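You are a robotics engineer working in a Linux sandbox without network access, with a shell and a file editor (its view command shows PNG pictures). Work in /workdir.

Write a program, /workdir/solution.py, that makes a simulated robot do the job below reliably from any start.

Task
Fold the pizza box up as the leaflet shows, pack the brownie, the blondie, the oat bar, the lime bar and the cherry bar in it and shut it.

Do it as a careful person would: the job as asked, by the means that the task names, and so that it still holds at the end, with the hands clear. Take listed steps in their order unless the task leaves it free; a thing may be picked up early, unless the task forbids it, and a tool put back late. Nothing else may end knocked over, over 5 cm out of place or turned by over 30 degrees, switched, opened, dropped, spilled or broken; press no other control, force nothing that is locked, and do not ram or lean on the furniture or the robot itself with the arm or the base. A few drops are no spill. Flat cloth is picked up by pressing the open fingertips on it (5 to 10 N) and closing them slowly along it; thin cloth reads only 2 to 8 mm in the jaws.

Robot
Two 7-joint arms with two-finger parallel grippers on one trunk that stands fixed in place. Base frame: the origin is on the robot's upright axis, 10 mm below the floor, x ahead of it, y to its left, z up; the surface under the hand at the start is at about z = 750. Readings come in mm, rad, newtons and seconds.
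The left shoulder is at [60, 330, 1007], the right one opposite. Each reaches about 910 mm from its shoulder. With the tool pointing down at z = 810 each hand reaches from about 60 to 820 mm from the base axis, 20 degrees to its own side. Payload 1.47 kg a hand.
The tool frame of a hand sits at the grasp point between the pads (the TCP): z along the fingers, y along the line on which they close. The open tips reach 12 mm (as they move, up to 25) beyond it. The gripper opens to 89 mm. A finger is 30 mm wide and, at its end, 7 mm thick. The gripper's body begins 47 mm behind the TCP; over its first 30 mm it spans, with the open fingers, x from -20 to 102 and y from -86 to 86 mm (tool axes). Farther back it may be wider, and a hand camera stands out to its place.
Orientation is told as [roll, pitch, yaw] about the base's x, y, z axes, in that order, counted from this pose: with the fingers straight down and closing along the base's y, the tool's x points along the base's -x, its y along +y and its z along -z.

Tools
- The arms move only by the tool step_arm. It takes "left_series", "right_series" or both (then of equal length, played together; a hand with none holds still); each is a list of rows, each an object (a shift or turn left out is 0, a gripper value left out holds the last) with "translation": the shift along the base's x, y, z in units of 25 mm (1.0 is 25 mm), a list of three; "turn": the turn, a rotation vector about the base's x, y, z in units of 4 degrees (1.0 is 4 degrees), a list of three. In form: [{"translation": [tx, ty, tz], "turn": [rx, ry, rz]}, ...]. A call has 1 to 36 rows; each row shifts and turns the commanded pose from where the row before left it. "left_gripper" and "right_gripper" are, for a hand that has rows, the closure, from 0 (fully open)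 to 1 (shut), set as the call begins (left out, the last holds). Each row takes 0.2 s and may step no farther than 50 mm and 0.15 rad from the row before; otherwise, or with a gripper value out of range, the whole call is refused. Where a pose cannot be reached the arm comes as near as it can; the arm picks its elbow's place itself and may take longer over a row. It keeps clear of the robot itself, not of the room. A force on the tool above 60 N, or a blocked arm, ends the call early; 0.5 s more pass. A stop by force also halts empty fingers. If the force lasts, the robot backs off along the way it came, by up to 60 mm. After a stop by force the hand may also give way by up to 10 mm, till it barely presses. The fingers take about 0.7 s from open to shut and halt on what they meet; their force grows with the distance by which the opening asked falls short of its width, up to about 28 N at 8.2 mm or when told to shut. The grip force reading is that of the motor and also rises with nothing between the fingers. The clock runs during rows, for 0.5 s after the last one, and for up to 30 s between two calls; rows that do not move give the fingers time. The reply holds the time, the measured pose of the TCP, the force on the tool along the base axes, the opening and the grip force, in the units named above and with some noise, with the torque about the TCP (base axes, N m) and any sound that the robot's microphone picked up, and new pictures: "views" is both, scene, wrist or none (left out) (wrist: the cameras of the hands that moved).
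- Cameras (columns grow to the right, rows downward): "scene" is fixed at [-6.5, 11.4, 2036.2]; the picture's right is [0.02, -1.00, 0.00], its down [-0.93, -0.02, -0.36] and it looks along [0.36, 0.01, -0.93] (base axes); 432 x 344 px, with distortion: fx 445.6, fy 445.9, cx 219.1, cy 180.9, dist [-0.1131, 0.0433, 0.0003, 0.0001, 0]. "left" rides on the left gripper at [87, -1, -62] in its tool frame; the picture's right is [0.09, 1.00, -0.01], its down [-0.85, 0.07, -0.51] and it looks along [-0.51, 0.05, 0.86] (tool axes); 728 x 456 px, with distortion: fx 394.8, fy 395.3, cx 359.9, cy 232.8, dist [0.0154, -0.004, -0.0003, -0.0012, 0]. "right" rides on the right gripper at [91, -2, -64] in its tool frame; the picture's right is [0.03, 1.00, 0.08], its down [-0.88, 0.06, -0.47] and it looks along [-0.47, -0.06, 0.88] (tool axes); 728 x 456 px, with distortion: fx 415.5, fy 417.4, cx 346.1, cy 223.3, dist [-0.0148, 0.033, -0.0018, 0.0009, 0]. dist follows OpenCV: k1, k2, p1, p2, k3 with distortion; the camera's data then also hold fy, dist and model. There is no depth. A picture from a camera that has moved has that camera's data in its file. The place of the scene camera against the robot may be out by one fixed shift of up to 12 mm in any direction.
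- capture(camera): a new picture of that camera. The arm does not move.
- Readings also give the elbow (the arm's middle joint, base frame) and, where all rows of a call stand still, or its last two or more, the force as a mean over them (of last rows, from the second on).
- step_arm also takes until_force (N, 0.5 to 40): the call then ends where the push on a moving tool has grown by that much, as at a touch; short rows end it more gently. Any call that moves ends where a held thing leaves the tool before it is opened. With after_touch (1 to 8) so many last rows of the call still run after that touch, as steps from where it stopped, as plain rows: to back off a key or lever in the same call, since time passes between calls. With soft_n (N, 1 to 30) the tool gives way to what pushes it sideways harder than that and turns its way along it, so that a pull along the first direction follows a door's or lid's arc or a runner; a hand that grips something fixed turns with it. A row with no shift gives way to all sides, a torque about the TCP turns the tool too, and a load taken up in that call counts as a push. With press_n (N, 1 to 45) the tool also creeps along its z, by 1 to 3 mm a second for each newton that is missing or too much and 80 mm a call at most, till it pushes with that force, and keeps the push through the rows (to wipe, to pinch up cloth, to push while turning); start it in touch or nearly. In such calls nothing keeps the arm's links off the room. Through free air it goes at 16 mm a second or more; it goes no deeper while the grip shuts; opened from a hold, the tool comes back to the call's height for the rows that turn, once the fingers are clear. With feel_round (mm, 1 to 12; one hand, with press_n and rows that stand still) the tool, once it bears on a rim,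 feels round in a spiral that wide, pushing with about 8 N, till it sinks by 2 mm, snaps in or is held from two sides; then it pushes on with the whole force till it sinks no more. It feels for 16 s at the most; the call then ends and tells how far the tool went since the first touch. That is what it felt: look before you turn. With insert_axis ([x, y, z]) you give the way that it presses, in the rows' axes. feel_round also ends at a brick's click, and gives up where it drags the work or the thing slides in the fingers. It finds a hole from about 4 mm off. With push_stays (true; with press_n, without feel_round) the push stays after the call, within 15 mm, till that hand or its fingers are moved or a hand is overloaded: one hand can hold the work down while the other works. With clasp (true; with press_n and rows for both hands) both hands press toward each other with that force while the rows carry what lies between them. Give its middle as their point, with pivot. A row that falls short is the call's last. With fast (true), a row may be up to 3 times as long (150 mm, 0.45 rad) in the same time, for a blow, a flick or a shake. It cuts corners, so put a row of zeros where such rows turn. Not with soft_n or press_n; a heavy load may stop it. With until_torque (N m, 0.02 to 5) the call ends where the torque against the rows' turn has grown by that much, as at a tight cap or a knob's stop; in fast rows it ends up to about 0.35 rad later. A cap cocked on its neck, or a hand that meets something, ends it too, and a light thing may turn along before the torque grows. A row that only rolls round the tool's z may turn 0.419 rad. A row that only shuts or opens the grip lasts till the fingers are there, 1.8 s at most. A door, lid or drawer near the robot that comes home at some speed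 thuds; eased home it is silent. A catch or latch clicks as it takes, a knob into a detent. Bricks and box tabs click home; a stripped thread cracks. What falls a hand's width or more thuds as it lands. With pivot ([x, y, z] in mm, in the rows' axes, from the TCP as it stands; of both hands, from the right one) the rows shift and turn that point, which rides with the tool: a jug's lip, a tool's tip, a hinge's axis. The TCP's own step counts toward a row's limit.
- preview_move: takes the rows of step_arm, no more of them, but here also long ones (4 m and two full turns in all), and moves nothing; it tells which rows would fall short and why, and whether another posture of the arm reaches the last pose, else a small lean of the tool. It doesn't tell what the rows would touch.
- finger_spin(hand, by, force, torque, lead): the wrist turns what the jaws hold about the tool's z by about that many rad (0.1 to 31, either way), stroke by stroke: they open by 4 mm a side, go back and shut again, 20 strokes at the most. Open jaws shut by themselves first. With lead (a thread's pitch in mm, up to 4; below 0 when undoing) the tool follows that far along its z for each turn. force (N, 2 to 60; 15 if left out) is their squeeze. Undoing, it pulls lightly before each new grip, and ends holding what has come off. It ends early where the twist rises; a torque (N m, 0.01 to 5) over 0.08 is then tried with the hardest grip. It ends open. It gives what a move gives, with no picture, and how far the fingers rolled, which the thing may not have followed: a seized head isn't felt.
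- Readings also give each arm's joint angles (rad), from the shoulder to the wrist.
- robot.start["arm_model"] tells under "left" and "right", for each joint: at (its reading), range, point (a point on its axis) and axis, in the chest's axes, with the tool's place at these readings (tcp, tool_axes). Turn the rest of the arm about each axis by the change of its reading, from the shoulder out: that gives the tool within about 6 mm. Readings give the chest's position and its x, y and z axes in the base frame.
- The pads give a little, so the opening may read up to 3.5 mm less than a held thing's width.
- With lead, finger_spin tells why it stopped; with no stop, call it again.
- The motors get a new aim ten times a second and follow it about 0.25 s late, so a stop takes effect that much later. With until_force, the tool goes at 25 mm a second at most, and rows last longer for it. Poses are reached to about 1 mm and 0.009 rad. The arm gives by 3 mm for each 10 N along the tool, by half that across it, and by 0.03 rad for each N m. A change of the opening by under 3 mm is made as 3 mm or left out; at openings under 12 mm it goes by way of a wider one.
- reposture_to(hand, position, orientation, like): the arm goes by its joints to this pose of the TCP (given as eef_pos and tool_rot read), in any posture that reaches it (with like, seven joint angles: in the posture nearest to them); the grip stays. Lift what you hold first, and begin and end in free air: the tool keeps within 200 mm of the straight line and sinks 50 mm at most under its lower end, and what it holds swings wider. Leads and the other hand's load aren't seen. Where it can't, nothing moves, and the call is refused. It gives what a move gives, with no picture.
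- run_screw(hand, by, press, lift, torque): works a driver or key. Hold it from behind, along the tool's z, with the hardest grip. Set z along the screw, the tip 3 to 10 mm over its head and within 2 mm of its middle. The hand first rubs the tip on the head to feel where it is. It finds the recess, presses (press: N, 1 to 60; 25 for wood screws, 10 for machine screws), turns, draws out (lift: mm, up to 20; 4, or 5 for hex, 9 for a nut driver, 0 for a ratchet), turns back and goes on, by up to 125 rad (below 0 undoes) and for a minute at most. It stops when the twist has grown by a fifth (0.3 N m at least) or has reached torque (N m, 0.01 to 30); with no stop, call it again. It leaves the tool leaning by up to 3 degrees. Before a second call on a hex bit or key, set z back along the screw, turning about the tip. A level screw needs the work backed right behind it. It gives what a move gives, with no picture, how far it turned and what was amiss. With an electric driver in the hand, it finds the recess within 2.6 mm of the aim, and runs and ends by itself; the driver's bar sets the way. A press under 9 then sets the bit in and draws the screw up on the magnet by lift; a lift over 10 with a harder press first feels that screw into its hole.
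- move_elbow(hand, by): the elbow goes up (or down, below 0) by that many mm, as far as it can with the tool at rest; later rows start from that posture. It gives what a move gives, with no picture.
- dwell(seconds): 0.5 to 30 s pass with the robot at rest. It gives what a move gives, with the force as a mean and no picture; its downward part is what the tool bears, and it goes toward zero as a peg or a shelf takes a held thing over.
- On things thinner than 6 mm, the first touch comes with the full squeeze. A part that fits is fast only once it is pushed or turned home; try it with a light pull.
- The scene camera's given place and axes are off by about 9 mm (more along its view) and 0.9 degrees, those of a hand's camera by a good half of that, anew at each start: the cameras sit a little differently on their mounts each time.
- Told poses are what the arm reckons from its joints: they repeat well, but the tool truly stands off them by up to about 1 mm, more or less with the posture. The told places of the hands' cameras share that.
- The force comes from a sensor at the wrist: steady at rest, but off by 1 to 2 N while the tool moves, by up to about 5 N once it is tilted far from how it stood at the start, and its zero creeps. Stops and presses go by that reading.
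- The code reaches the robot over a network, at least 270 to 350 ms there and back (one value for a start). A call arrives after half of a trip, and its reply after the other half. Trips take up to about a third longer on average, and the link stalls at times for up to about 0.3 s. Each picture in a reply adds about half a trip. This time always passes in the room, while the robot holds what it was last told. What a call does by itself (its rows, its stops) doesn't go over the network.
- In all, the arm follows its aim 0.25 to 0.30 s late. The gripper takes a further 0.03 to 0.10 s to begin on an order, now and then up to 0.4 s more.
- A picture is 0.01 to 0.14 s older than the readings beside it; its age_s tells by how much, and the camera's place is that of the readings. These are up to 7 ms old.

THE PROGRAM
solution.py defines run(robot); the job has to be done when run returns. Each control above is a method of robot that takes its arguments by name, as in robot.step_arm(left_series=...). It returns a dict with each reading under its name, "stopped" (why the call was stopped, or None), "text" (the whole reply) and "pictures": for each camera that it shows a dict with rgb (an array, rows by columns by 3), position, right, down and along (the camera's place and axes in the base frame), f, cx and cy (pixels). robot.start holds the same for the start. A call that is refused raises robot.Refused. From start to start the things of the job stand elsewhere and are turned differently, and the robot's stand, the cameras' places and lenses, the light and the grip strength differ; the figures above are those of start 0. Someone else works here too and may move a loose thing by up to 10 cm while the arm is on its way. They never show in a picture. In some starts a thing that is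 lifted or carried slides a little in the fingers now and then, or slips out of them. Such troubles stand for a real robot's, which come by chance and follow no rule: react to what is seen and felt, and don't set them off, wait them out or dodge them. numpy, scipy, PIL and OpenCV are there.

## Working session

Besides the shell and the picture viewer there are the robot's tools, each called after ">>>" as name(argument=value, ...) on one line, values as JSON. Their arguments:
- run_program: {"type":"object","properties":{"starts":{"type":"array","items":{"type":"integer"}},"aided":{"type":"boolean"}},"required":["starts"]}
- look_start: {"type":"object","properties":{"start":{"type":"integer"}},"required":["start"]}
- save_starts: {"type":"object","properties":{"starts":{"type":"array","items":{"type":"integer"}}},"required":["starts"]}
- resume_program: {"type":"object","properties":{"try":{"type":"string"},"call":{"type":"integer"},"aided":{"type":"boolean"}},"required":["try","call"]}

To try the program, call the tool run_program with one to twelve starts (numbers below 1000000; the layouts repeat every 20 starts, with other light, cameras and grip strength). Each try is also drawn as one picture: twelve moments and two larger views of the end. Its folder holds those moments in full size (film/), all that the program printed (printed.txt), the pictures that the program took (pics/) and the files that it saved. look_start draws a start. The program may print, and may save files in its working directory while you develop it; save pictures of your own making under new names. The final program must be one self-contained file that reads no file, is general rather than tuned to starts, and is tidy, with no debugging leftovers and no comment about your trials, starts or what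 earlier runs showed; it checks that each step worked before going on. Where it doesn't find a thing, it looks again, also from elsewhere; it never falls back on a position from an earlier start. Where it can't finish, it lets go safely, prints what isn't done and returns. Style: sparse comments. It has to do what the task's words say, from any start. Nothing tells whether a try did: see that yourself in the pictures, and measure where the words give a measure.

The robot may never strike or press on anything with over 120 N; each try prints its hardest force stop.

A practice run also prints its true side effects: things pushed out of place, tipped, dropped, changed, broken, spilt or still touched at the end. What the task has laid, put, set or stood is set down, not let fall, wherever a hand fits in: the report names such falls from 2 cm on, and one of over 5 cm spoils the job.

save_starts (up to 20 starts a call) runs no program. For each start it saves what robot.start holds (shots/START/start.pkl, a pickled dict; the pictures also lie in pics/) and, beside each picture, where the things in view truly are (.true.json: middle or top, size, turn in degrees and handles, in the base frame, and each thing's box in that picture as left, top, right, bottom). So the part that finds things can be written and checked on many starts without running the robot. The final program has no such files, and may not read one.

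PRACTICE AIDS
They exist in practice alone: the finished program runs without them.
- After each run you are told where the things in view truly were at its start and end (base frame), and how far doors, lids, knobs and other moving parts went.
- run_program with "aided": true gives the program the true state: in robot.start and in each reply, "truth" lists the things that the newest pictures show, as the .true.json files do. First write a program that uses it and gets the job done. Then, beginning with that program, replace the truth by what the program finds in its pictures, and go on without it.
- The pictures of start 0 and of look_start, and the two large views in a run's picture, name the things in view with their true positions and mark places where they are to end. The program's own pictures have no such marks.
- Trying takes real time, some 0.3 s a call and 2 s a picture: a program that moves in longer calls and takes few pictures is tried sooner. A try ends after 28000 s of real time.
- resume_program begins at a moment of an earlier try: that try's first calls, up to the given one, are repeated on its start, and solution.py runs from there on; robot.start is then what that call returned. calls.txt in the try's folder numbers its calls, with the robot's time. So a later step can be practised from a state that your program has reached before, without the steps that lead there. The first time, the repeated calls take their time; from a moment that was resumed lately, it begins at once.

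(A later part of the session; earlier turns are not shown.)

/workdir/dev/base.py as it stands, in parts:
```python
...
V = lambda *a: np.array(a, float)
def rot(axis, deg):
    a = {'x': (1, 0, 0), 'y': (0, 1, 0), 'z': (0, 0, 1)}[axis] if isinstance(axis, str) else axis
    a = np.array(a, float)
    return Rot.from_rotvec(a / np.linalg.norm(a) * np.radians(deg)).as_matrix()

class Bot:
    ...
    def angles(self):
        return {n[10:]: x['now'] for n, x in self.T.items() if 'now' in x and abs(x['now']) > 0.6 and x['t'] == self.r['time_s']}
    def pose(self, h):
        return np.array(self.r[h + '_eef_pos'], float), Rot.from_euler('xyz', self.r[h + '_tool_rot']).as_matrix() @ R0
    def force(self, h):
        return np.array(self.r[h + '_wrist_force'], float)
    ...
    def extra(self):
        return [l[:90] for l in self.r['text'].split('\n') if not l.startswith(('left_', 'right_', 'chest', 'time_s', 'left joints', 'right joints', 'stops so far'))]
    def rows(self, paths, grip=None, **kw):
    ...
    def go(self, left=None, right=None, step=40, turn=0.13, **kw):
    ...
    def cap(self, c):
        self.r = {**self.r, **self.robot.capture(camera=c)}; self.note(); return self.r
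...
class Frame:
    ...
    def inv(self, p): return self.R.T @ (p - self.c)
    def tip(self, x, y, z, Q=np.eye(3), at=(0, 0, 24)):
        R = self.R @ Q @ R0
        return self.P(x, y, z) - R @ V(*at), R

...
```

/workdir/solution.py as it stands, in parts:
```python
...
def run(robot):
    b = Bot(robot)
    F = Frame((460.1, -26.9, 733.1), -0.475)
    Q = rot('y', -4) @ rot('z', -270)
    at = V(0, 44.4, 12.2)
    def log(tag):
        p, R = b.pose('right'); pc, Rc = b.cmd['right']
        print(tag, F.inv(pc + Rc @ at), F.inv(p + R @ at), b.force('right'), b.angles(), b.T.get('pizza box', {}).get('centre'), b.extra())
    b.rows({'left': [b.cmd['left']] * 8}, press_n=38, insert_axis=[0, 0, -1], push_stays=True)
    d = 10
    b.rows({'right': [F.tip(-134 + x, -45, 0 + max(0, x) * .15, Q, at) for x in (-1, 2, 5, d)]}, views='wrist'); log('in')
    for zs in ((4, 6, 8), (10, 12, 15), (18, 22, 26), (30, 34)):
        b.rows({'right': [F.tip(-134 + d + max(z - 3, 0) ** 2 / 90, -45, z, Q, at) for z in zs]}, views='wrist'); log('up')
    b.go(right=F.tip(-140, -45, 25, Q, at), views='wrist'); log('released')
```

>>> resume_program(try="008_start6", call=17, aided=true)

```text
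start 6: the program ran to its end; ended at 58 s after 7 calls; force stops 0; side effects: bake box is still touched; picture: runs/013_start6/film.png
truly, at the start (base frame, mm): pizza box middle [460.0, -27.0, 734.0], turned 0.0 degrees; brownie middle [668.0, -16.0, 755.0], turned -3.0 degrees; pizza box inside top [460.0, -25.0, 736.0], turned 0.0 degrees; blondie middle [692.0, -168.0, 755.0], turned 16.0 degrees; oat bar middle [666.0, 146.0, 755.0], turned 142.0 degrees; lime bar middle [681.0, 62.0, 756.0], turned 172.0 degrees; cherry bar middle [694.0, -77.0, 756.0], turned 20.0 degrees; pizza box right lid wing middle [563.0, 202.0, 734.0], turned to 0.0 degrees (shut 90.0, open 0.0); pizza box lid middle [462.0, 199.0, 734.0], turned to 0.0 degrees (shut 90.0, open 0.0); pizza box right back ear middle [572.0, 87.0, 734.0], turned to 0.0 degrees (shut 90.0, open 0.0); pizza box back wall middle [461.0, 89.0, 734.0], turned to -0.0 degrees (shut 90.0, open 0.0); pizza box lid flap middle [463.0, 305.0, 734.0], turned to 0.0 degrees (shut 90.0, open 0.0); pizza box left lid wing middle [362.0, 203.0, 734.0], turned to 0.0 degrees (shut 90.0, open 0.0); pizza box inner wall middle [459.0, -197.0, 734.0], turned to 0.0 degrees (shut 90.0, open 0.0); pizza box left back ear middle [351.0, 89.0, 734.0], turned to 0.0 degrees (shut 90.0, open 0.0); pizza box wall top middle [459.0, -170.0, 734.0], turned to -0.0 degrees (shut 90.0, open 0.0)
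truly, at the end (base frame, mm): pizza box middle [461.0, -28.0, 734.0], turned -1.0 degrees; brownie middle [668.0, -16.0, 755.0], turned -3.0 degrees; pizza box inside top [461.0, -26.0, 736.0], turned -1.0 degrees; blondie middle [692.0, -168.0, 755.0], turned 16.0 degrees; oat bar middle [666.0, 146.0, 755.0], turned 142.0 degrees; lime bar middle [681.0, 62.0, 756.0], turned 172.0 degrees; cherry bar middle [694.0, -77.0, 756.0], turned 20.0 degrees; pizza box back wall middle [462.0, 88.0, 734.0], turned to 0.0 degrees (shut 90.0, open 0.0); pizza box left side middle [350.0, -26.0, 734.0], turned to 0.0 degrees (shut 90.0, open 0.0); pizza box left front ear middle [349.0, -144.0, 734.0], turned to 0.0 degrees (shut 90.0, open 0.0); pizza box right back ear middle [573.0, 86.0, 734.0], turned to 0.0 degrees (shut 90.0, open 0.0); pizza box right side middle [572.0, -29.0, 734.0], turned to 0.0 degrees (shut 90.0, open 0.0); pizza box front wall middle [460.0, -144.0, 734.0], turned to -0.0 degrees (shut 90.0, open 0.0); pizza box left back ear middle [352.0, 89.0, 734.0], turned to 0.0 degrees (shut 90.0, open 0.0); pizza box wall top middle [459.0, -171.0, 734.0], turned to -0.0 degrees (shut 90.0, open 0.0); pizza box inner wall middle [459.0, -198.0, 734.0], turned to -0.0 degrees (shut 90.0, open 0.0)
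truly, parts that move: pizza box right lid wing turns from 90 (shut) to 0 (open) degrees: 0 at the start, 0 to 0 on the way, 0 at the end; pizza box lid turns from 90 (shut) to 0 (open) degrees: 0 at the start, 0 to 0 on the way, 0 at the end; pizza box right back ear turns from 90 (shut) to 0 (open) degrees: 0 at the start, 0 to 0 on the way, 0 at the end; pizza box back wall turns from 90 (shut) to 0 (open) degrees: -0 at the start, -0 to -0 on the way, 0 at the end; pizza box lid flap turns from 90 (shut) to 0 (open) degrees: 0 at the start, 0 to 0 on the way, 0 at the end; pizza box left lid wing turns from 90 (shut) to 0 (open) degrees: 0 at the start, 0 to 0 on the way, 0 at the end; pizza box inner wall turns from 90 (shut) to 0 (open) degrees: 0 at the start, 0 to 0 on the way, -0 at the end; pizza box left back ear turns from 90 (shut) to 0 (open) degrees: 0 at the start, 0 to 0 on the way, 0 at the end
in [-124.   -45.     1.5] [-123.5  -44.3    2.4] [ 0.5 -0.3  1.6] {} [461.0, -28.0, 734.0] []
up [-123.7  -45.     8. ] [-123.4  -45.2    8.7] [ 0.  -0.1  0.1] {} [461.0, -28.0, 734.0] []
up [-122.4  -45.    15. ] [-122.1  -44.8   15.6] [ 0.3 -0.1  0.1] {} [461.0, -28.0, 734.0] []
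up [-118.1  -45.    26. ] [-117.7  -45.    26.5] [-0.1 -0.2  0.2] {} [461.0, -28.0, 734.0] []
up [-113.3  -45.    34. ] [-113.6  -44.8   34.5] [ 0.2 -0.2  0.3] {} [461.0, -28.0, 734.0] []
released [-140.  -45.   25.] [-139.9  -44.4   25.4] [0.2 0.  0. ] {} [461.0, -28.0, 734.0] []
```

```bash
cd /workdir && sed -i 's/0 + max(0, x) \* .15, Q, at) for x in (-1, 2, 5, d)/-1.5 + max(0, x) * .15, Q, at) for x in (-2, -1, 0, 2, 5, d)/' solution.py
```

```text
(no output)
```

>>> resume_program(try="008_start6", call=17, aided=true)

```text
start 6: the program ran to its end; ended at 60 s after 7 calls; force stops 0; side effects: bake box is still touched; picture: runs/014_start6/film.png
truly, at the start (base frame, mm): pizza box middle [460.0, -27.0, 734.0], turned 0.0 degrees; brownie middle [668.0, -16.0, 755.0], turned -3.0 degrees; pizza box inside top [460.0, -25.0, 736.0], turned 0.0 degrees; blondie middle [692.0, -168.0, 755.0], turned 16.0 degrees; oat bar middle [666.0, 146.0, 755.0], turned 142.0 degrees; lime bar middle [681.0, 62.0, 756.0], turned 172.0 degrees; cherry bar middle [694.0, -77.0, 756.0], turned 20.0 degrees; pizza box right lid wing middle [563.0, 202.0, 734.0], turned to 0.0 degrees (shut 90.0, open 0.0); pizza box lid middle [462.0, 199.0, 734.0], turned to 0.0 degrees (shut 90.0, open 0.0); pizza box right back ear middle [572.0, 87.0, 734.0], turned to 0.0 degrees (shut 90.0, open 0.0); pizza box back wall middle [461.0, 89.0, 734.0], turned to -0.0 degrees (shut 90.0, open 0.0); pizza box lid flap middle [463.0, 305.0, 734.0], turned to 0.0 degrees (shut 90.0, open 0.0); pizza box left lid wing middle [362.0, 203.0, 734.0], turned to 0.0 degrees (shut 90.0, open 0.0); pizza box inner wall middle [459.0, -197.0, 734.0], turned to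 0.0 degrees (shut 90.0, open 0.0); pizza box left back ear middle [351.0, 89.0, 734.0], turned to 0.0 degrees (shut 90.0, open 0.0); pizza box wall top middle [459.0, -170.0, 734.0], turned to -0.0 degrees (shut 90.0, open 0.0)
truly, at the end (base frame, mm): pizza box middle [463.0, -28.0, 734.0], turned 0.0 degrees; brownie middle [668.0, -16.0, 755.0], turned -3.0 degrees; pizza box inside top [463.0, -26.0, 736.0], turned 0.0 degrees; blondie middle [692.0, -168.0, 755.0], turned 16.0 degrees; oat bar middle [666.0, 146.0, 755.0], turned 142.0 degrees; lime bar middle [681.0, 62.0, 756.0], turned 172.0 degrees; cherry bar middle [694.0, -77.0, 756.0], turned 20.0 degrees; pizza box back wall middle [463.0, 88.0, 734.0], turned to 0.0 degrees (shut 90.0, open 0.0); pizza box left side middle [352.0, -27.0, 734.0], turned to 0.0 degrees (shut 90.0, open 0.0); pizza box left front ear middle [351.0, -145.0, 734.0], turned to 0.0 degrees (shut 90.0, open 0.0); pizza box right back ear middle [574.0, 87.0, 734.0], turned to 0.0 degrees (shut 90.0, open 0.0); pizza box right side middle [573.0, -28.0, 734.0], turned to 0.0 degrees (shut 90.0, open 0.0); pizza box left back ear middle [353.0, 88.0, 734.0], turned to 0.0 degrees (shut 90.0, open 0.0); pizza box front wall middle [462.0, -144.0, 734.0], turned to -0.0 degrees (shut 90.0, open 0.0); pizza box wall top middle [462.0, -171.0, 734.0], turned to -0.0 degrees (shut 90.0, open 0.0); pizza box inner wall middle [462.0, -198.0, 734.0], turned to -0.0 degrees (shut 90.0, open 0.0)
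truly, parts that move: pizza box right lid wing turns from 90 (shut) to 0 (open) degrees: 0 at the start, 0 to 0 on the way, 0 at the end; pizza box lid turns from 90 (shut) to 0 (open) degrees: 0 at the start, 0 to 0 on the way, 0 at the end; pizza box right back ear turns from 90 (shut) to 0 (open) degrees: 0 at the start, 0 to 0 on the way, 0 at the end; pizza box back wall turns from 90 (shut) to 0 (open) degrees: -0 at the start, -0 to -0 on the way, 0 at the end; pizza box lid flap turns from 90 (shut) to 0 (open) degrees: 0 at the start, 0 to 0 on the way, 0 at the end; pizza box left lid wing turns from 90 (shut) to 0 (open) degrees: 0 at the start, 0 to 0 on the way, 0 at the end; pizza box inner wall turns from 90 (shut) to 0 (open) degrees: 0 at the start, 0 to 0 on the way, -0 at the end; pizza box left back ear turns from 90 (shut) to 0 (open) degrees: 0 at the start, 0 to 0 on the way, 0 at the end
in [-124.  -45.    0.] [-133.   -44.7   -0.3] [-14.4  -0.2   4.4] {} [461.0, -28.0, 734.0] []
up [-123.7  -45.     8. ] [-131.6  -45.4    5.4] [-11.4   0.7  -1. ] {'left side': 6.7} [462.0, -28.0, 734.0] []
up [-122.4  -45.    15. ] [-122.3  -45.3   14.9] [0.  0.  0.1] {} [462.0, -28.0, 734.0] []
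up [-118.1  -45.    26. ] [-117.4  -44.4   26.6] [0.2 0.  0.2] {} [462.0, -28.0, 734.0] []
up [-113.3  -45.    34. ] [-113.   -44.4   34.3] [ 0.2 -0.1 -0.1] {} [462.0, -28.0, 734.0] []
released [-140.  -45.   25.] [-139.1  -44.4   24.7] [ 0.1 -0.1  0.2] {} [463.0, -28.0, 734.0] []
```

```bash
cd /workdir && cat dev/base.py > solution.py; cat >> solution.py <<'EOF'

def run(robot):
    b = Bot(robot)
    F = Frame((460.1, -26.9, 733.1), -0.475)
    at = V(-15, -23, 23.6)
    I = np.eye(3)
    def log(tag):
        p, R = b.pose('right'); pc, Rc = b.cmd['right']
        print(tag, F.inv(pc + Rc @ at), F.inv(p + R @ at), b.force('right'), b.angles(), b.T.get('pizza box', {}).get('centre'))
    def W(x, z, roll, yaw):
        Q = rot('z', yaw) @ rot('x', roll)
        lead = max(0, -46 * np.sin(np.radians(yaw)))
        return F.tip(-134 + x - lead, -65, z, Q, at)
    b.go(right=W(-6, 3, 0, -7), grip=0.6)
    d = 10
    b.rows({'right': [W(x, -1, 0, -7) for x in (-4, -2, 0, 3, 6, d)] + [W(d, 0, r, -7) for r in (2, 4, 5.5)]}, views='wrist'); log('rolled')
    b.rows({'right': [W(d, 0, 5.5, y) for y in (-3, 0, 3, 7)]}, views='wrist'); log('swapped')
    for zs in ((4, 6, 8), (10, 12), (15, 18), (22, 26), (30, 34)):
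        b.rows({'right': [W(d + z ** 2 / 90, z, 5.5, 7) for z in zs]}, views='wrist'); log('up')
    b.go(right=W(-6, 25, 0, 0), step=5, views='wrist'); log('released')
    if b.angles().get('left side', 0) < 8: return
    b.go(right=W(-6, 2, 0, 0))
    b.rows({'right': [W(48 + 6 - 48 * np.cos(np.radians(t)), 2 + (t - 25) * .5, 0, 0) for t in range(25, 75, 5)]})
    for ang in (70, 90, 110, 130, 150):
        h = 30 if ang < 120 else 25 if ang < 140 else 17
        b.go(right=W(48 + (h * np.tan(np.radians(ang - 90)) if ang > 90 else -48 * np.cos(np.radians(ang))), h + 1.5, 0, 0), step=4, views='wrist'); log('pushed %s' % ang)
        b.go(right=W(2, 15, 0, 0), step=5, views='wrist'); log('released')
    robot.dwell(seconds=20); b.cap('right'); log('later')
EOF
```

```text
(no output)
```

>>> resume_program(try="011_start6", call=10, aided=true)

```text
start 6: the program ran to its end; ended at 44 s after 9 calls; force stops 0; side effects: bake box is still touched; picture: runs/015_start6/film.png
truly, at the start (base frame, mm): pizza box middle [460.0, -27.0, 734.0], turned 0.0 degrees; brownie middle [668.0, -16.0, 755.0], turned -3.0 degrees; pizza box inside top [460.0, -25.0, 736.0], turned 0.0 degrees; blondie middle [692.0, -168.0, 755.0], turned 16.0 degrees; oat bar middle [666.0, 146.0, 755.0], turned 142.0 degrees; lime bar middle [681.0, 62.0, 756.0], turned 172.0 degrees; cherry bar middle [694.0, -77.0, 756.0], turned 20.0 degrees; pizza box right lid wing middle [563.0, 202.0, 734.0], turned to 0.0 degrees (shut 90.0, open 0.0); pizza box lid middle [462.0, 199.0, 734.0], turned to 0.0 degrees (shut 90.0, open 0.0); pizza box right back ear middle [572.0, 87.0, 734.0], turned to 0.0 degrees (shut 90.0, open 0.0); pizza box back wall middle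 [461.0, 89.0, 734.0], turned to -0.0 degrees (shut 90.0, open 0.0); pizza box lid flap middle [463.0, 305.0, 734.0], turned to 0.0 degrees (shut 90.0, open 0.0); pizza box left lid wing middle [362.0, 203.0, 734.0], turned to 0.0 degrees (shut 90.0, open 0.0); pizza box inner wall middle [459.0, -197.0, 734.0], turned to 0.0 degrees (shut 90.0, open 0.0); pizza box left back ear middle [351.0, 89.0, 734.0], turned to 0.0 degrees (shut 90.0, open 0.0); pizza box wall top middle [459.0, -170.0, 734.0], turned to -0.0 degrees (shut 90.0, open 0.0)
truly, at the end (base frame, mm): pizza box middle [463.0, -28.0, 734.0], turned 0.0 degrees; brownie middle [668.0, -16.0, 755.0], turned -3.0 degrees; pizza box inside top [463.0, -26.0, 736.0], turned 0.0 degrees; blondie middle [692.0, -168.0, 755.0], turned 16.0 degrees; oat bar middle [666.0, 146.0, 755.0], turned 142.0 degrees; lime bar middle [681.0, 62.0, 756.0], turned 172.0 degrees; cherry bar middle [694.0, -77.0, 756.0], turned 20.0 degrees; pizza box back wall middle [463.0, 88.0, 734.0], turned to 0.0 degrees (shut 90.0, open 0.0); pizza box left side middle [353.0, -28.0, 734.0], turned to 0.0 degrees (shut 90.0, open 0.0); pizza box left front ear middle [353.0, -145.0, 734.0], turned to -0.0 degrees (shut 90.0, open 0.0); pizza box right back ear middle [574.0, 88.0, 734.0], turned to 0.0 degrees (shut 90.0, open 0.0); pizza box right side middle [574.0, -28.0, 734.0], turned to 0.0 degrees (shut 90.0, open 0.0); pizza box left back ear middle [353.0, 87.0, 734.0], turned to 0.0 degrees (shut 90.0, open 0.0); pizza box lid middle [463.0, 198.0, 734.0], turned to -0.0 degrees (shut 90.0, open 0.0); pizza box front wall middle [464.0, -144.0, 734.0], turned to -0.0 degrees (shut 90.0, open 0.0); pizza box right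 lid wing middle [564.0, 202.0, 734.0], turned to -0.0 degrees (shut 90.0, open 0.0)
truly, parts that move: pizza box right lid wing turns from 90 (shut) to 0 (open) degrees: 0 at the start, 0 to 0 on the way, -0 at the end; pizza box lid turns from 90 (shut) to 0 (open) degrees: 0 at the start, 0 to 0 on the way, -0 at the end; pizza box right back ear turns from 90 (shut) to 0 (open) degrees: 0 at the start, 0 to 0 on the way, 0 at the end; pizza box back wall turns from 90 (shut) to 0 (open) degrees: -0 at the start, -0 to -0 on the way, 0 at the end; pizza box lid flap turns from 90 (shut) to 0 (open) degrees: 0 at the start, 0 to 0 on the way, 0 at the end; pizza box left lid wing turns from 90 (shut) to 0 (open) degrees: 0 at the start, 0 to 0 on the way, 0 at the end; pizza box inner wall turns from 90 (shut) to 0 (open) degrees: 0 at the start, 0 to 0 on the way, 0 at the end; pizza box left back ear turns from 90 (shut) to 0 (open) degrees: 0 at the start, 0 to 0 on the way, 0 at the end
rolled [-129.6  -65.     0. ] [-137.4  -64.8   -0.6] [-13.2  -0.4   4.9] {'left side': 2.8} [461.0, -27.0, 734.0]
swapped [-124.  -65.    0.] [-131.6  -65.4   -1.1] [-13.1  -1.4   4.3] {'left side': 2.2} [462.0, -28.0, 734.0]
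up [-123.3  -65.     8. ] [-130.   -64.8    5.3] [-10.    1.2  -2. ] {'left side': 8.5} [463.0, -28.0, 734.0]
up [-122.4  -65.    12. ] [-122.6  -65.3   11.6] [0.  0.  0.1] {} [463.0, -28.0, 734.0]
up [-120.4  -65.    18. ] [-120.   -64.5   18. ] [0.  0.  0.2] {} [463.0, -28.0, 734.0]
up [-116.5  -65.    26. ] [-116.3  -64.9   25.5] [-0.3 -0.1  0. ] {} [463.0, -28.0, 734.0]
up [-111.2  -65.    34. ] [-111.1  -64.7   34. ] [-0.1  0.  -0.1] {} [463.0, -28.0, 734.0]
released [-140.  -65.   25.] [-139.3  -64.4   25.3] [ 0.1  0.2 -0.4] {} [463.0, -28.0, 734.0]
```

```bash
cd /workdir && cat dev/base.py > solution.py; cat >> solution.py <<'EOF'

def run(robot):
    b = Bot(robot)
    F = Frame((460.1, -26.9, 733.1), -0.475)
    Q = rot('y', -3) @ rot('z', -270)
    at = V(0, 44.4, 12.2)
    def log(tag):
        p, R = b.pose('right'); pc, Rc = b.cmd['right']
        print(tag, F.inv(pc + Rc @ at), F.inv(p + R @ at), b.force('right'), b.angles(), b.T.get('pizza box', {}).get('centre'), b.extra())
    b.rows({'left': [b.cmd['left']] * 8}, press_n=38, insert_axis=[0, 0, -1], push_stays=True)
    d = 7
    b.rows({'right': [F.tip(-134 + x, -45, -1.5 + max(0, x) * .3, Q, at) for x in (-2, -1, 0, 2, 5, d)]}); log('in')
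    for y in (-55, -65, -45):
        b.go(right=F.tip(-134 + d, y, 0.6, Q, at), step=4); log('slide')
    b.go(right=F.tip(-138, -45, 0.6, Q, at))
    d = 13
    b.rows({'right': [F.tip(-134 + x, -45, -1.5 + max(0, x) * .15, Q, at) for x in (-2, -1, 0, 4, 9, d)] + [F.tip(-134 + d + max(z - 3, 0) ** 2 / 80, -45, z, Q, at) for z in (6, 18, 30)]}, views='wrist'); log('up')
    b.go(right=F.tip(-140, -45, 25, Q, at), views='wrist'); log('released')
EOF
```

```text
(no output)
```

>>> resume_program(try="008_start6", call=17, aided=true)

```text
start 6: the program ran to its end; ended at 62 s after 8 calls; force stops 0; side effects: bake box is still touched; picture: runs/016_start6/film.png
truly, at the start (base frame, mm): pizza box middle [460.0, -27.0, 734.0], turned 0.0 degrees; brownie middle [668.0, -16.0, 755.0], turned -3.0 degrees; pizza box inside top [460.0, -25.0, 736.0], turned 0.0 degrees; blondie middle [692.0, -168.0, 755.0], turned 16.0 degrees; oat bar middle [666.0, 146.0, 755.0], turned 142.0 degrees; lime bar middle [681.0, 62.0, 756.0], turned 172.0 degrees; cherry bar middle [694.0, -77.0, 756.0], turned 20.0 degrees; pizza box right lid wing middle [563.0, 202.0, 734.0], turned to 0.0 degrees (shut 90.0, open 0.0); pizza box lid middle [462.0, 199.0, 734.0], turned to 0.0 degrees (shut 90.0, open 0.0); pizza box right back ear middle [572.0, 87.0, 734.0], turned to 0.0 degrees (shut 90.0, open 0.0); pizza box back wall middle [461.0, 89.0, 734.0], turned to -0.0 degrees (shut 90.0, open 0.0); pizza box lid flap middle [463.0, 305.0, 734.0], turned to 0.0 degrees (shut 90.0, open 0.0); pizza box left lid wing middle [362.0, 203.0, 734.0], turned to 0.0 degrees (shut 90.0, open 0.0); pizza box inner wall middle [459.0, -197.0, 734.0], turned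 to 0.0 degrees (shut 90.0, open 0.0); pizza box left back ear middle [351.0, 89.0, 734.0], turned to 0.0 degrees (shut 90.0, open 0.0); pizza box wall top middle [459.0, -170.0, 734.0], turned to -0.0 degrees (shut 90.0, open 0.0)
truly, at the end (base frame, mm): pizza box middle [463.0, -28.0, 734.0], turned 0.0 degrees; brownie middle [668.0, -16.0, 755.0], turned -3.0 degrees; pizza box inside top [463.0, -26.0, 736.0], turned 0.0 degrees; blondie middle [692.0, -168.0, 755.0], turned 16.0 degrees; oat bar middle [666.0, 146.0, 755.0], turned 142.0 degrees; lime bar middle [681.0, 62.0, 756.0], turned 172.0 degrees; cherry bar middle [694.0, -77.0, 756.0], turned 20.0 degrees; pizza box back wall middle [463.0, 88.0, 734.0], turned to 0.0 degrees (shut 90.0, open 0.0); pizza box left side middle [352.0, -28.0, 734.0], turned to 0.1 degrees (shut 90.0, open 0.0); pizza box left front ear middle [352.0, -145.0, 734.0], turned to -0.0 degrees (shut 90.0, open 0.0); pizza box right back ear middle [574.0, 87.0, 734.0], turned to 0.0 degrees (shut 90.0, open 0.0); pizza box right side middle [574.0, -28.0, 734.0], turned to 0.0 degrees (shut 90.0, open 0.0); pizza box left back ear middle [353.0, 87.0, 734.0], turned to 0.0 degrees (shut 90.0, open 0.0); pizza box front wall middle [463.0, -144.0, 734.0], turned to 0.0 degrees (shut 90.0, open 0.0); pizza box wall top middle [463.0, -171.0, 734.0], turned to -0.0 degrees (shut 90.0, open 0.0); pizza box lid middle [463.0, 198.0, 734.0], turned to -0.0 degrees (shut 90.0, open 0.0)
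truly, parts that move: pizza box right lid wing turns from 90 (shut) to 0 (open) degrees: 0 at the start, 0 to 0 on the way, 0 at the end; pizza box lid turns from 90 (shut) to 0 (open) degrees: 0 at the start, 0 to 0 on the way, -0 at the end; pizza box right back ear turns from 90 (shut) to 0 (open) degrees: 0 at the start, 0 to 0 on the way, 0 at the end; pizza box back wall turns from 90 (shut) to 0 (open) degrees: -0 at the start, -0 to -0 on the way, 0 at the end; pizza box lid flap turns from 90 (shut) to 0 (open) degrees: 0 at the start, 0 to 0 on the way, 0 at the end; pizza box left lid wing turns from 90 (shut) to 0 (open) degrees: 0 at the start, 0 to 0 on the way, 0 at the end; pizza box inner wall turns from 90 (shut) to 0 (open) degrees: 0 at the start, 0 to 0 on the way, -0 at the end; pizza box left back ear turns from 90 (shut) to 0 (open) degrees: 0 at the start, 0 to 0 on the way, 0 at the end
in [-127.   -45.     0.6] [-133.1  -44.4   -0.2] [-9.5  1.1  2.2] {} [461.0, -28.0, 734.0] []
slide [-127.   -55.     0.6] [-132.3  -52.9   -0.2] [-8.6  3.6  0.9] {} [462.0, -28.0, 734.0] []
slide [-127.   -65.     0.6] [-131.7  -63.1   -0.1] [-7.8  3.3  0.7] {} [462.0, -28.0, 734.0] []
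slide [-127.   -45.     0.6] [-131.5  -47.3   -0.3] [-6.7 -3.5  2.9] {} [462.0, -28.0, 734.0] []
up [-111.9  -45.    30. ] [-111.5  -44.3   30.2] [0.1 0.  0. ] {} [463.0, -28.0, 734.0] []
released [-140.  -45.   25.] [-140.1  -45.2   25.2] [ 0.1 -0.2  0.3] {} [463.0, -28.0, 734.0] []
```

```bash
cd /workdir && cat dev/base.py > solution.py; cat >> solution.py <<'EOF'

def run(robot):
    b = Bot(robot)
    F = Frame((460.1, -26.9, 733.1), -0.475)
    Q = rot('z', -270)
    at = V(-15, 0, 24)
    def log(tag):
        p, R = b.pose('right'); pc, Rc = b.cmd['right']
        print(tag, F.inv(p + R @ at), b.force('right'), b.angles())
    b.rows({'left': [b.cmd['left']] * 8}, press_n=38, insert_axis=[0, 0, -1], push_stays=True)
    p, R = b.cmd['right']; b.go(right=(p + V(-3, 0, 30), R))
    W = lambda y, z: F.tip(-106, y, z, Q, at)
    b.go(right=W(-152, 15), grip=1)
    b.go(right=W(-152, 0.5))
    b.go(right=W(-135, 0.5), step=1.5, until_force=3); log('edge')
    p, R = b.pose('right'); ye = F.inv(p + R @ at)[1]; L = -88 - ye
    d = 9
    b.rows({'right': [W(ye + x, -1) for x in (-1, 0, 4, d)] + [W(-88 - (L - d) * np.cos(t), (L - d) * np.sin(t)) for t in np.radians((4, 10, 17, 25))]}, views='wrist'); log('up')
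    b.rows({'right': [W(-88 - (L - d) * np.cos(t), (L - d) * np.sin(t)) for t in np.radians((32, 40))]}, views='wrist'); log('up')
    b.go(right=W(ye - 5, 20), step=5, views='wrist'); log('released')
    if b.angles().get('left front ear', 0) < 3: return
    b.go(right=W(ye - 5, 0))
    b.rows({'right': [W(ye + x, 0) for x in (-1, 0, 4, d)] + [W(-88 - (L - d) * np.cos(t), (L - d) * np.sin(t) * .6) for t in np.radians((10, 20, 30, 40, 50, 60))]}, views='wrist'); log('up')
    for ang in (70, 90, 110, 130, 150):
        h = 30 if ang < 120 else 25 if ang < 140 else 17
        b.go(right=W(-88 + (h * np.tan(np.radians(ang - 90)) if ang > 90 else -L * np.cos(np.radians(ang))), h + 1.5), step=4, views='wrist'); log('pushed %s' % ang)
        b.go(right=W(-140, 10), step=5, views='wrist'); log('released')
    robot.dwell(seconds=20); b.cap('right'); log('later')
EOF
```

```text
(no output)
```

>>> resume_program(try="008_start6", call=17, aided=true)

```text
start 6: the program ran to its end; ended at 126 s after 22 calls; force stops 0; side effects: bake box is still touched; picture: runs/017_start6/film.png
truly, at the start (base frame, mm): pizza box middle [460.0, -27.0, 734.0], turned 0.0 degrees; brownie middle [668.0, -16.0, 755.0], turned -3.0 degrees; pizza box inside top [460.0, -25.0, 736.0], turned 0.0 degrees; blondie middle [692.0, -168.0, 755.0], turned 16.0 degrees; oat bar middle [666.0, 146.0, 755.0], turned 142.0 degrees; lime bar middle [681.0, 62.0, 756.0], turned 172.0 degrees; cherry bar middle [694.0, -77.0, 756.0], turned 20.0 degrees; pizza box right lid wing middle [563.0, 202.0, 734.0], turned to 0.0 degrees (shut 90.0, open 0.0); pizza box lid middle [462.0, 199.0, 734.0], turned to 0.0 degrees (shut 90.0, open 0.0); pizza box right back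 ear middle [572.0, 87.0, 734.0], turned to 0.0 degrees (shut 90.0, open 0.0); pizza box back wall middle [461.0, 89.0, 734.0], turned to -0.0 degrees (shut 90.0, open 0.0); pizza box lid flap middle [463.0, 305.0, 734.0], turned to 0.0 degrees (shut 90.0, open 0.0); pizza box left lid wing middle [362.0, 203.0, 734.0], turned to 0.0 degrees (shut 90.0, open 0.0); pizza box inner wall middle [459.0, -197.0, 734.0], turned to 0.0 degrees (shut 90.0, open 0.0); pizza box left back ear middle [351.0, 89.0, 734.0], turned to 0.0 degrees (shut 90.0, open 0.0); pizza box wall top middle [459.0, -170.0, 734.0], turned to -0.0 degrees (shut 90.0, open 0.0)
truly, at the end (base frame, mm): pizza box middle [462.0, -28.0, 734.0], turned -1.0 degrees; brownie middle [668.0, -16.0, 755.0], turned -3.0 degrees; pizza box inside top [462.0, -26.0, 736.0], turned -1.0 degrees; blondie middle [692.0, -168.0, 755.0], turned 16.0 degrees; oat bar middle [666.0, 146.0, 755.0], turned 142.0 degrees; lime bar middle [681.0, 62.0, 756.0], turned 172.0 degrees; cherry bar middle [694.0, -77.0, 756.0], turned 20.0 degrees; pizza box back wall middle [464.0, 88.0, 734.0], turned to 0.0 degrees (shut 90.0, open 0.0); pizza box left front ear middle [349.0, -119.0, 763.0], turned to 79.1 degrees (shut 90.0, open 0.0); pizza box wall top middle [459.0, -171.0, 734.0], turned to -0.0 degrees (shut 90.0, open 0.0); pizza box inner wall middle [458.0, -198.0, 734.0], turned to -0.0 degrees (shut 90.0, open 0.0); pizza box front wall middle [459.0, -144.0, 734.0], turned to -0.0 degrees (shut 90.0, open 0.0); pizza box right back ear middle [574.0, 85.0, 734.0], turned to 0.0 degrees (shut 90.0, open 0.0); pizza box right side middle [572.0, -30.0, 734.0], turned to 0.0 degrees (shut 90.0, open 0.0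); pizza box left back ear middle [354.0, 89.0, 734.0], turned to 0.0 degrees (shut 90.0, open 0.0); pizza box left side middle [351.0, -26.0, 734.0], turned to 0.0 degrees (shut 90.0, open 0.0)
truly, parts that move: pizza box right lid wing turns from 90 (shut) to 0 (open) degrees: 0 at the start, 0 to 0 on the way, 0 at the end; pizza box lid turns from 90 (shut) to 0 (open) degrees: 0 at the start, 0 to 0 on the way, 0 at the end; pizza box right back ear turns from 90 (shut) to 0 (open) degrees: 0 at the start, 0 to 0 on the way, 0 at the end; pizza box back wall turns from 90 (shut) to 0 (open) degrees: -0 at the start, -0 to -0 on the way, 0 at the end; pizza box lid flap turns from 90 (shut) to 0 (open) degrees: 0 at the start, 0 to 0 on the way, 0 at the end; pizza box left lid wing turns from 90 (shut) to 0 (open) degrees: 0 at the start, 0 to 0 on the way, 0 at the end; pizza box inner wall turns from 90 (shut) to 0 (open) degrees: 0 at the start, 0 to 0 on the way, -0 at the end; pizza box left back ear turns from 90 (shut) to 0 (open) degrees: 0 at the start, 0 to 0 on the way, 0 at the end
edge [-106.1 -148.     0.6] [ 0.  -0.5  0. ] {}
up [-105.7 -143.4   21.8] [  0.9 -20.3   6.6] {'left front ear': 21.5}
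up [-105.5 -127.1   33.1] [-0.1 -0.8 -0.1] {'left front ear': 50.2}
released [-104.4 -153.2   19.9] [ 0.1 -0.1  0. ] {'left front ear': 22.7}
up [-105.4 -113.1   27. ] [-0.1 -0.4  0. ] {'left front ear': 66.2}
pushed 70 [-105.5 -108.6   31.7] [ 0.  -0.8 -0.3] {'left front ear': 70.8}
released [-104.8 -139.7   10.2] [-0.2  0.   0.1] {'left front ear': 35.1}
pushed 90 [-105.8  -87.9   31.1] [-0.3 -1.3 -0.1] {'left front ear': 92.8}
released [-105.4 -138.6    9.6] [0.1 0.  0. ] {'left front ear': 46.1}
pushed 110 [-105.8  -76.    31.9] [ 0.  -0.9  0.7] {'left front ear': 113.2}
released [-105.5 -138.9   10.2] [0.1 0.  0.2] {'left front ear': 57.5}
pushed 130 [-106.   -66.4   27.5] [ 0.2 -0.6  0.6] {'left front ear': 131.7}
released [-104.9 -140.7   10.8] [ 0.2  0.2 -0.1] {'left front ear': 67.4}
pushed 150 [-105.7  -57.5   19.9] [-0.1 -0.3  0.6] {'left front ear': 151.3}
released [-104.7 -140.2   11.2] [0.  0.  0.2] {'left front ear': 79.1}
later [-104.7 -140.2   11.2] [0.  0.  0.2] {'left front ear': 79.1}
```

```bash
cd /workdir
cat > dev/core.py <<'EOF'
import cv2
import numpy as np
from scipy.optimize import least_squares
from scipy.spatial.transform import Rotation

HANDS = ('left', 'right')
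DOWN = np.diag([-1.0, 1.0, -1.0])
FULL_OPEN = 88.8


def vec(*a):
    return np.array(a, float)


def sind(a):
    return np.sin(np.radians(a))


def cosd(a):
    return np.cos(np.radians(a))


def turn(v):
    """Rotation matrix of a rotation vector in degrees."""
    return Rotation.from_rotvec(v, degrees=True).as_matrix()


def wrap(a, period=360.0):
    return (a + period / 2) % period - period / 2


# A pose is [x, y, z, lean_x, lean_y, yaw]: the TCP, where the tool's top leans to, and its unwrapped yaw.
def axes_of(pose):
    return turn([-pose[4], pose[3], 0]) @ turn([0, 0, pose[5]]) @ DOWN


def tip_reach(opening):
    return np.sqrt(55.0 ** 2 - (opening / 2 - 8.9) ** 2) - 30.1


class Failure(Exception):
    pass


class Frame:
    """Table frame at a thing; with mirror -1 its y axis is flipped."""

    def __init__(self, x, y, z, yaw, mirror=1):
        self.origin, self.yaw, self.mirror = vec(x, y, z), yaw, mirror
        self.axes = turn([0, 0, yaw]) @ np.diag([1.0, mirror, 1.0])

    def world(self, p):
        return np.asarray(p, float) @ self.axes.T + self.origin

    def local(self, p):
        return (np.asarray(p, float) - self.origin) @ self.axes

    def pose(self, p, yaw=0.0, lean=(0, 0), opening=0.0, off=(0, 0)):
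        """Pose that puts a fingertip point at p; off is that point's offset, in this frame, for an upright tool."""
        lean = self.axes[:2, :2] @ lean
        arm = turn([-lean[1], lean[0], 0]) @ self.axes @ vec(*off, -tip_reach(opening))
        return vec(*(self.world(p) - arm), *lean, self.yaw + self.mirror * yaw)


class Arms:
    def __init__(self, robot):
        self.robot = robot
        self.last = robot.start
        self.aim = {h: self.measured(h) for h in HANDS}

    def measured(self, hand):
        m = Rotation.from_euler('xyz', self.last[hand + '_tool_rot']).as_matrix()
        up = m[:, 2]
        lean = up[:2] / max(np.hypot(*up[:2]), 1e-9) * np.degrees(np.arctan2(np.hypot(*up[:2]), up[2]))
        flat = turn([lean[1], -lean[0], 0]) @ m
        middle = 140 if hand == 'left' else -140
        yaw = middle + wrap(np.degrees(np.arctan2(flat[1, 0], flat[0, 0])) - middle)
        return vec(*self.last[hand + '_eef_pos'], *lean, yaw)

    def force(self, hand):
        return vec(*self.last[hand + '_wrist_force'])

    def opening(self, hand):
        return self.last[hand + '_opening']

    def tip(self, hand):
        pose = self.measured(hand)
        return pose[:3] + axes_of(pose)[:, 2] * tip_reach(self.opening(hand))

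    def play(self, paths, openings=None, **options):
        """Runs equally long lists of poses, one row each. Returns why it stopped, or None."""
        count = len(next(iter(paths.values())))
        for first in range(0, count, 36):
            args = dict(options)
            for hand, path in paths.items():
                rows = []
                for pose in path[first:first + 36]:
                    spin = Rotation.from_matrix(axes_of(pose) @ axes_of(self.aim[hand]).T).as_rotvec(degrees=True)
                    rows.append({'translation': ((pose[:3] - self.aim[hand][:3]) / 25).tolist(),
                                 'turn': (spin / 4).tolist()})
                    self.aim[hand] = pose
                args[hand + '_series'] = rows
                if openings and openings.get(hand) is not None:
                    args[hand + '_gripper'] = float(np.clip(1 - openings[hand] / FULL_OPEN, 0, 1))
            self.last = self.robot.step_arm(**args)
            if self.last['stopped'] or 'press_n' in options:
                self.aim.update({h: self.measured(h) for h in paths})
            if self.last['stopped']:
                break
        return self.last['stopped']

    def line(self, hand, poses, step=40.0, degrees=7.5):
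        path, here = [], self.aim[hand]
        for pose in poses:
            d = pose - here
            n = max(1, int(np.ceil(max(np.linalg.norm(d[:3]) / step, np.linalg.norm(d[3:]) / degrees))))
            path += [here + d * i / n for i in range(1, n + 1)]
            here = pose
        return path

    def move(self, hand, *poses, step=40.0, opening=None, **options):
        return self.play({hand: self.line(hand, poses, step)}, {hand: opening}, **options)

    def shift(self, hand, by, **options):
        return self.move(hand, self.aim[hand] + vec(*by, 0, 0, 0), **options)

    def rest(self, hand, rows=2, opening=None, **options):
        return self.play({hand: [self.aim[hand]] * rows}, {hand: opening}, **options)
EOF
cat > dev/dbg.py <<'EOF'


np.set_printoptions(precision=1, suppress=True, linewidth=200)
PIV = {'back wall': (0, 91.5), 'front wall': (0, -91.5), 'left side': (-86.5, 0), 'right side': (86.5, 0)}
PIV2 = {'lid': (0, 139.7), 'lid flap': (0, 313), 'left lid wing': (-81.7, 226.5), 'right lid wing': (81.7, 226.5)}
SHORT = {'left side': 'Ls', 'right side': 'Rs', 'left front ear': 'Lfe', 'right front ear': 'Rfe', 'left back ear': 'Lbe', 'right back ear': 'Rbe', 'front wall': 'fw', 'wall top': 'wt',
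         'inner wall': 'iw', 'back wall': 'bw', 'lid': 'lid', 'left lid wing': 'Lw', 'right lid wing': 'Rw', 'lid flap': 'fl'}

def truth(robot, cams=('scene',)):
    T = {}
    for c in cams:
        for t in robot.capture(camera=c).get('truth') or []: T[t['name']] = t
    return T

def angles(T):
    return ' '.join('%s=%.0f' % (s, T['pizza box ' + n]['now']) for n, s in SHORT.items() if 'pizza box ' + n in T and abs(T['pizza box ' + n]['now']) > .7)

def true_frame(T, z=None):
    A = []; B = []
    if 'pizza box' in T: A.append((0, 0)); B.append(T['pizza box']['centre'][:2])
    piv = dict(PIV)
    if abs(T.get('pizza box back wall', {}).get('now', 9)) < 2 and abs(T.get('pizza box lid', {}).get('now', 9)) < 2: piv.update(PIV2)
    for n, q in piv.items():
        if 'pizza box ' + n in T: A.append(q); B.append(T['pizza box ' + n]['pivot'][:2])
    if len(A) < 2: return None
    A = np.array(A, float); B = np.array(B, float)
    a = (A - A.mean(0)) @ [1, 1j]; b = (B - B.mean(0)) @ [1, 1j]
    w = np.angle((b * a.conj()).sum())
    c = B.mean(0) @ [1, 1j] - np.exp(1j * w) * (A.mean(0) @ [1, 1j])
    w = np.degrees(w)
    return Frame(c.real, c.imag, T['pizza box']['foot_top_z'][0] if z is None else z, wrap(w, 180), 1 if abs(w) < 90 else -1)

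def log(job, tag, hand, cams=()):
    a = job.arms; F = job.box
    T = truth(a.robot, cams)
    ex = [l[:70] for l in a.last['text'].split('\n') if not l.startswith(('left_', 'right_', 'chest', 'time_s', 'left joints', 'right joints', 'stops so far')) and 'as much as was asked' not in l]
    G = true_frame(T, F.origin[2]) if T else None
    print('%s t=%.0f' % (tag, a.last['time_s']), F.local(a.tip(hand)), 'F', a.force(hand) @ F.axes, 'o%.1f' % a.opening(hand), angles(T),
          ('box %s %.1f' % (F.local(G.origin)[:2], G.yaw - F.yaw)) if G else '', ex or '')
    return T
EOF
cat > dev/exp.py <<'EOF'


class Job:
    def __init__(self, robot):
        self.arms = Arms(robot)
        self.box = true_frame(truth(robot, ('scene',)))
        self.A, self.B = ('right', 'left') if self.box.mirror > 0 else ('left', 'right')

    def relocate(self):
        self.box = true_frame(truth(self.arms.robot, ('scene', 'left', 'right')), self.box.origin[2]) or self.box

    def hold(self, hand, x, y, force, opening=40, lean=15):
        a, F = self.arms, self.box
        s = 1 if hand == self.B else -1
        P = lambda z: F.pose((x, y, z), 270 * s, (0, lean * s), opening)
        a.move(hand, P(90), P(14), opening=opening)
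        a.move(hand, P(0), step=2, until_force=3)
        a.rest(hand, 7, press_n=force, insert_axis=[0, 0, -1], push_stays=True)

    def side(self, s):
        a, F, A = self.arms, self.box, self.A
        yaw = 0 if s < 0 else -180
        P = lambda x, y, z, lean=(0, 0): F.pose((s * x, y, z), yaw, (s * lean[0], lean[1]), 0, (-s * 15, 0))
        y = 20
        a.move(A, P(140, -80, 110), P(140, y, 10), opening=0)
        a.move(A, P(140, y, -4), step=1.5, until_force=2); log(self, 'table', A)
        z0 = F.local(a.tip(A))[2]
        a.move(A, P(134, y, z0 - 1), P(124, y, z0 - 1), step=4); log(self, 'in', A)
        xe = s * F.local(a.tip(A))[0] - 15
        n = s * (a.force(A) @ F.axes)[0]
        d = (xe - 124) * 22 / n
        print('d', d)
        a.play({A: [P(xe - d, y, z0)] + [P(xe - d - 48 * (1 - cosd(t)), y, z0 + 48 * sind(t)) for t in (6, 13, 20, 28, 36)]}); log(self, 'up', A, [A])
        a.move(A, P(105, -30, 25, (0, -10)), P(88, -55, 30, (0, -18)), step=12); log(self, '90', A, [A])
        arc = lambda t, r=34: P(86.5 + r * cosd(t) + 1.5 * sind(t), -55, 1.5 + r * sind(t) - 1.5 * cosd(t) + 1.5, (0, -18))
        a.move(A, *[arc(t) for t in (105, 120, 135, 150)], step=12); log(self, '150', A, [A])
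        a.move(A, P(50, -55, 18, (0, -18)), step=12)
        a.move(A, P(50, -55, 4, (0, -18)), step=2, until_force=10); log(self, 'flat', A, [A])
        a.move(A, P(75, -55, 45, (0, -18)), P(110, -55, 60, (0, -18)), step=10); log(self, 'rel', A, [A, 'scene'])
        a.move(A, P(120, -100, 110))
EOF
cat > dev/mk.sh <<'EOF'
#!/bin/bash
# usage: mk.sh files... <<< run body
cd /workdir; (for f in "$@"; do cat dev/$f.py; done; echo; echo; cat) > solution.py; python3 -m py_compile solution.py
EOF
chmod +x dev/mk.sh; dev/mk.sh core dbg exp <<'EOF'
def run(robot):
    j = Job(robot); a = j.arms
    a.move('left', vec(*a.aim['left'][:5], 270))
    j.hold(j.B, 0, 30, 42); log(j, 'hold', j.B)
    j.side(-1)
    j.relocate()
    j.side(1)
EOF
```

```text
(no output)
```

>>> run_program(starts=[6], aided=true)

```text
start 6: the program ran to its end; ended at 72 s after 40 calls; force stops 0; side effects: bake box is still touched; picture: runs/018_start6/film.png
truly, at the start (base frame, mm): pizza box middle [460.0, -27.0, 734.0], turned 0.0 degrees; brownie middle [668.0, -16.0, 755.0], turned -3.0 degrees; pizza box inside top [460.0, -25.0, 736.0], turned 0.0 degrees; blondie middle [692.0, -168.0, 755.0], turned 16.0 degrees; oat bar middle [666.0, 146.0, 755.0], turned 142.0 degrees; lime bar middle [681.0, 62.0, 756.0], turned 172.0 degrees; cherry bar middle [694.0, -77.0, 756.0], turned 20.0 degrees; pizza box right lid wing middle [563.0, 202.0, 734.0], turned to 0.0 degrees (shut 90.0, open 0.0); pizza box lid middle [462.0, 199.0, 734.0], turned to 0.0 degrees (shut 90.0, open 0.0); pizza box right back ear middle [572.0, 87.0, 734.0], turned to 0.0 degrees (shut 90.0, open 0.0); pizza box back wall middle [461.0, 89.0, 734.0], turned to -0.0 degrees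 (shut 90.0, open 0.0); pizza box lid flap middle [463.0, 305.0, 734.0], turned to 0.0 degrees (shut 90.0, open 0.0); pizza box left lid wing middle [362.0, 203.0, 734.0], turned to 0.0 degrees (shut 90.0, open 0.0); pizza box inner wall middle [459.0, -197.0, 734.0], turned to 0.0 degrees (shut 90.0, open 0.0); pizza box left back ear middle [351.0, 89.0, 734.0], turned to 0.0 degrees (shut 90.0, open 0.0); pizza box wall top middle [459.0, -170.0, 734.0], turned to -0.0 degrees (shut 90.0, open 0.0)
truly, at the end (base frame, mm): pizza box middle [451.0, -26.0, 734.0], turned -2.0 degrees; brownie middle [668.0, -16.0, 755.0], turned -3.0 degrees; pizza box inside top [451.0, -25.0, 736.0], turned -2.0 degrees; blondie middle [692.0, -168.0, 755.0], turned 16.0 degrees; oat bar middle [666.0, 146.0, 755.0], turned 142.0 degrees; lime bar middle [681.0, 62.0, 756.0], turned 172.0 degrees; cherry bar middle [694.0, -77.0, 756.0], turned 20.0 degrees; pizza box back wall middle [455.0, 89.0, 734.0], turned to 0.0 degrees (shut 90.0, open 0.0); pizza box right side middle [561.0, -30.0, 734.0], turned to 0.0 degrees (shut 90.0, open 0.0); pizza box left side middle [340.0, -22.0, 736.0], turned to 4.6 degrees (shut 90.0, open 0.0); pizza box right back ear middle [565.0, 85.0, 734.0], turned to 0.0 degrees (shut 90.0, open 0.0); pizza box right front ear middle [557.0, -148.0, 734.0], turned to 0.0 degrees (shut 90.0, open 0.0); pizza box left back ear middle [345.0, 93.0, 736.0], turned to 0.0 degrees (shut 90.0, open 0.0); pizza box front wall middle [446.0, -142.0, 734.0], turned to 0.1 degrees (shut 90.0, open 0.0); pizza box wall top middle [445.0, -169.0, 734.0], turned to -0.0 degrees (shut 90.0, open 0.0); pizza box left front ear middle [336.0, -140.0, 736.0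], turned to -0.0 degrees (shut 90.0, open 0.0)
truly, parts that move: pizza box right lid wing turns from 90 (shut) to 0 (open) degrees: 0 at the start, 0 to 0 on the way, 0 at the end; pizza box lid turns from 90 (shut) to 0 (open) degrees: 0 at the start, 0 to 0 on the way, -0 at the end; pizza box right back ear turns from 90 (shut) to 0 (open) degrees: 0 at the start, 0 to 0 on the way, 0 at the end; pizza box back wall turns from 90 (shut) to 0 (open) degrees: -0 at the start, -0 to -0 on the way, 0 at the end; pizza box lid flap turns from 90 (shut) to 0 (open) degrees: 0 at the start, 0 to 0 on the way, 0 at the end; pizza box left lid wing turns from 90 (shut) to 0 (open) degrees: 0 at the start, 0 to 0 on the way, 0 at the end; pizza box inner wall turns from 90 (shut) to 0 (open) degrees: 0 at the start, 0 to 0 on the way, -0 at the end; pizza box left back ear turns from 90 (shut) to 0 (open) degrees: 0 at the start, 0 to 0 on the way, 0 at the end
hold t=15 [ 2.1 29.4  5.6] F [-11.1   8.9  42.2] o44.8   
table t=22 [-155.8   20.5   -0.1] F [-0.   0.2  0. ] o0.0   
in t=23 [-148.5   19.8   -0.1] F [-17.6  -2.9  10.2] o0.0   
d 11.849636437483833
up t=25 [-126.9   19.5   27.6] F [ 0.6 -0.2 -0.1] o0.0 Ls=4 box [ 1.2 -0.9] -0.1 
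90 t=30 [-102.2  -56.    29.5] F [ 0.1 -0.3  0.1] o0.0 Ls=4 box [ 1.4 -0.9] -0.3 
150 t=32 [-71.4 -55.2  21.5] F [ 0.2 -0.1  0.3] o0.0 Ls=4 box [ 1.4 -0.9] -0.3 
flat t=36 [-63.6 -55.3   4.3] F [0.4 0.7 2. ] o0.0 Ls=4 box [ 1.2 -0.9] -0.1 
rel t=40 [-123.7  -55.8   60.6] F [0.1 0.1 0.1] o0.0 Ls=4 box [ 1.2 -0.9] -0.1 
table t=53 [154.8  18.4  -0.3] F [0.1 0.1 0.2] o0.0   
in t=55 [145.2  18.2   1.7] F [9.9 0.5 0.5] o0.0   
d 13.718455955193145
up t=57 [122.3  19.5  28. ] F [-0.1 -0.3  0.2] o0.0 Ls=5 box [-10.8   1. ] -1.5 
90 t=60 [103.3 -54.4  29.5] F [-0.   0.1  0.2] o0.0 Ls=5 box [-10.6   1.1] -1.5 
150 t=62 [ 72.6 -54.6  21.1] F [ 0.3 -0.1  0.4] o0.0 Ls=5 box [-10.6   1.1] -1.5 
flat t=66 [ 65.1 -55.4   4. ] F [0.3 0.  0.8] o0.0 Ls=5 box [-10.6   1.1] -1.5 
rel t=69 [125.6 -55.5  60. ] F [0.2 0.  0.3] o0.0 Ls=5 box [-10.6   1.1] -1.5
```

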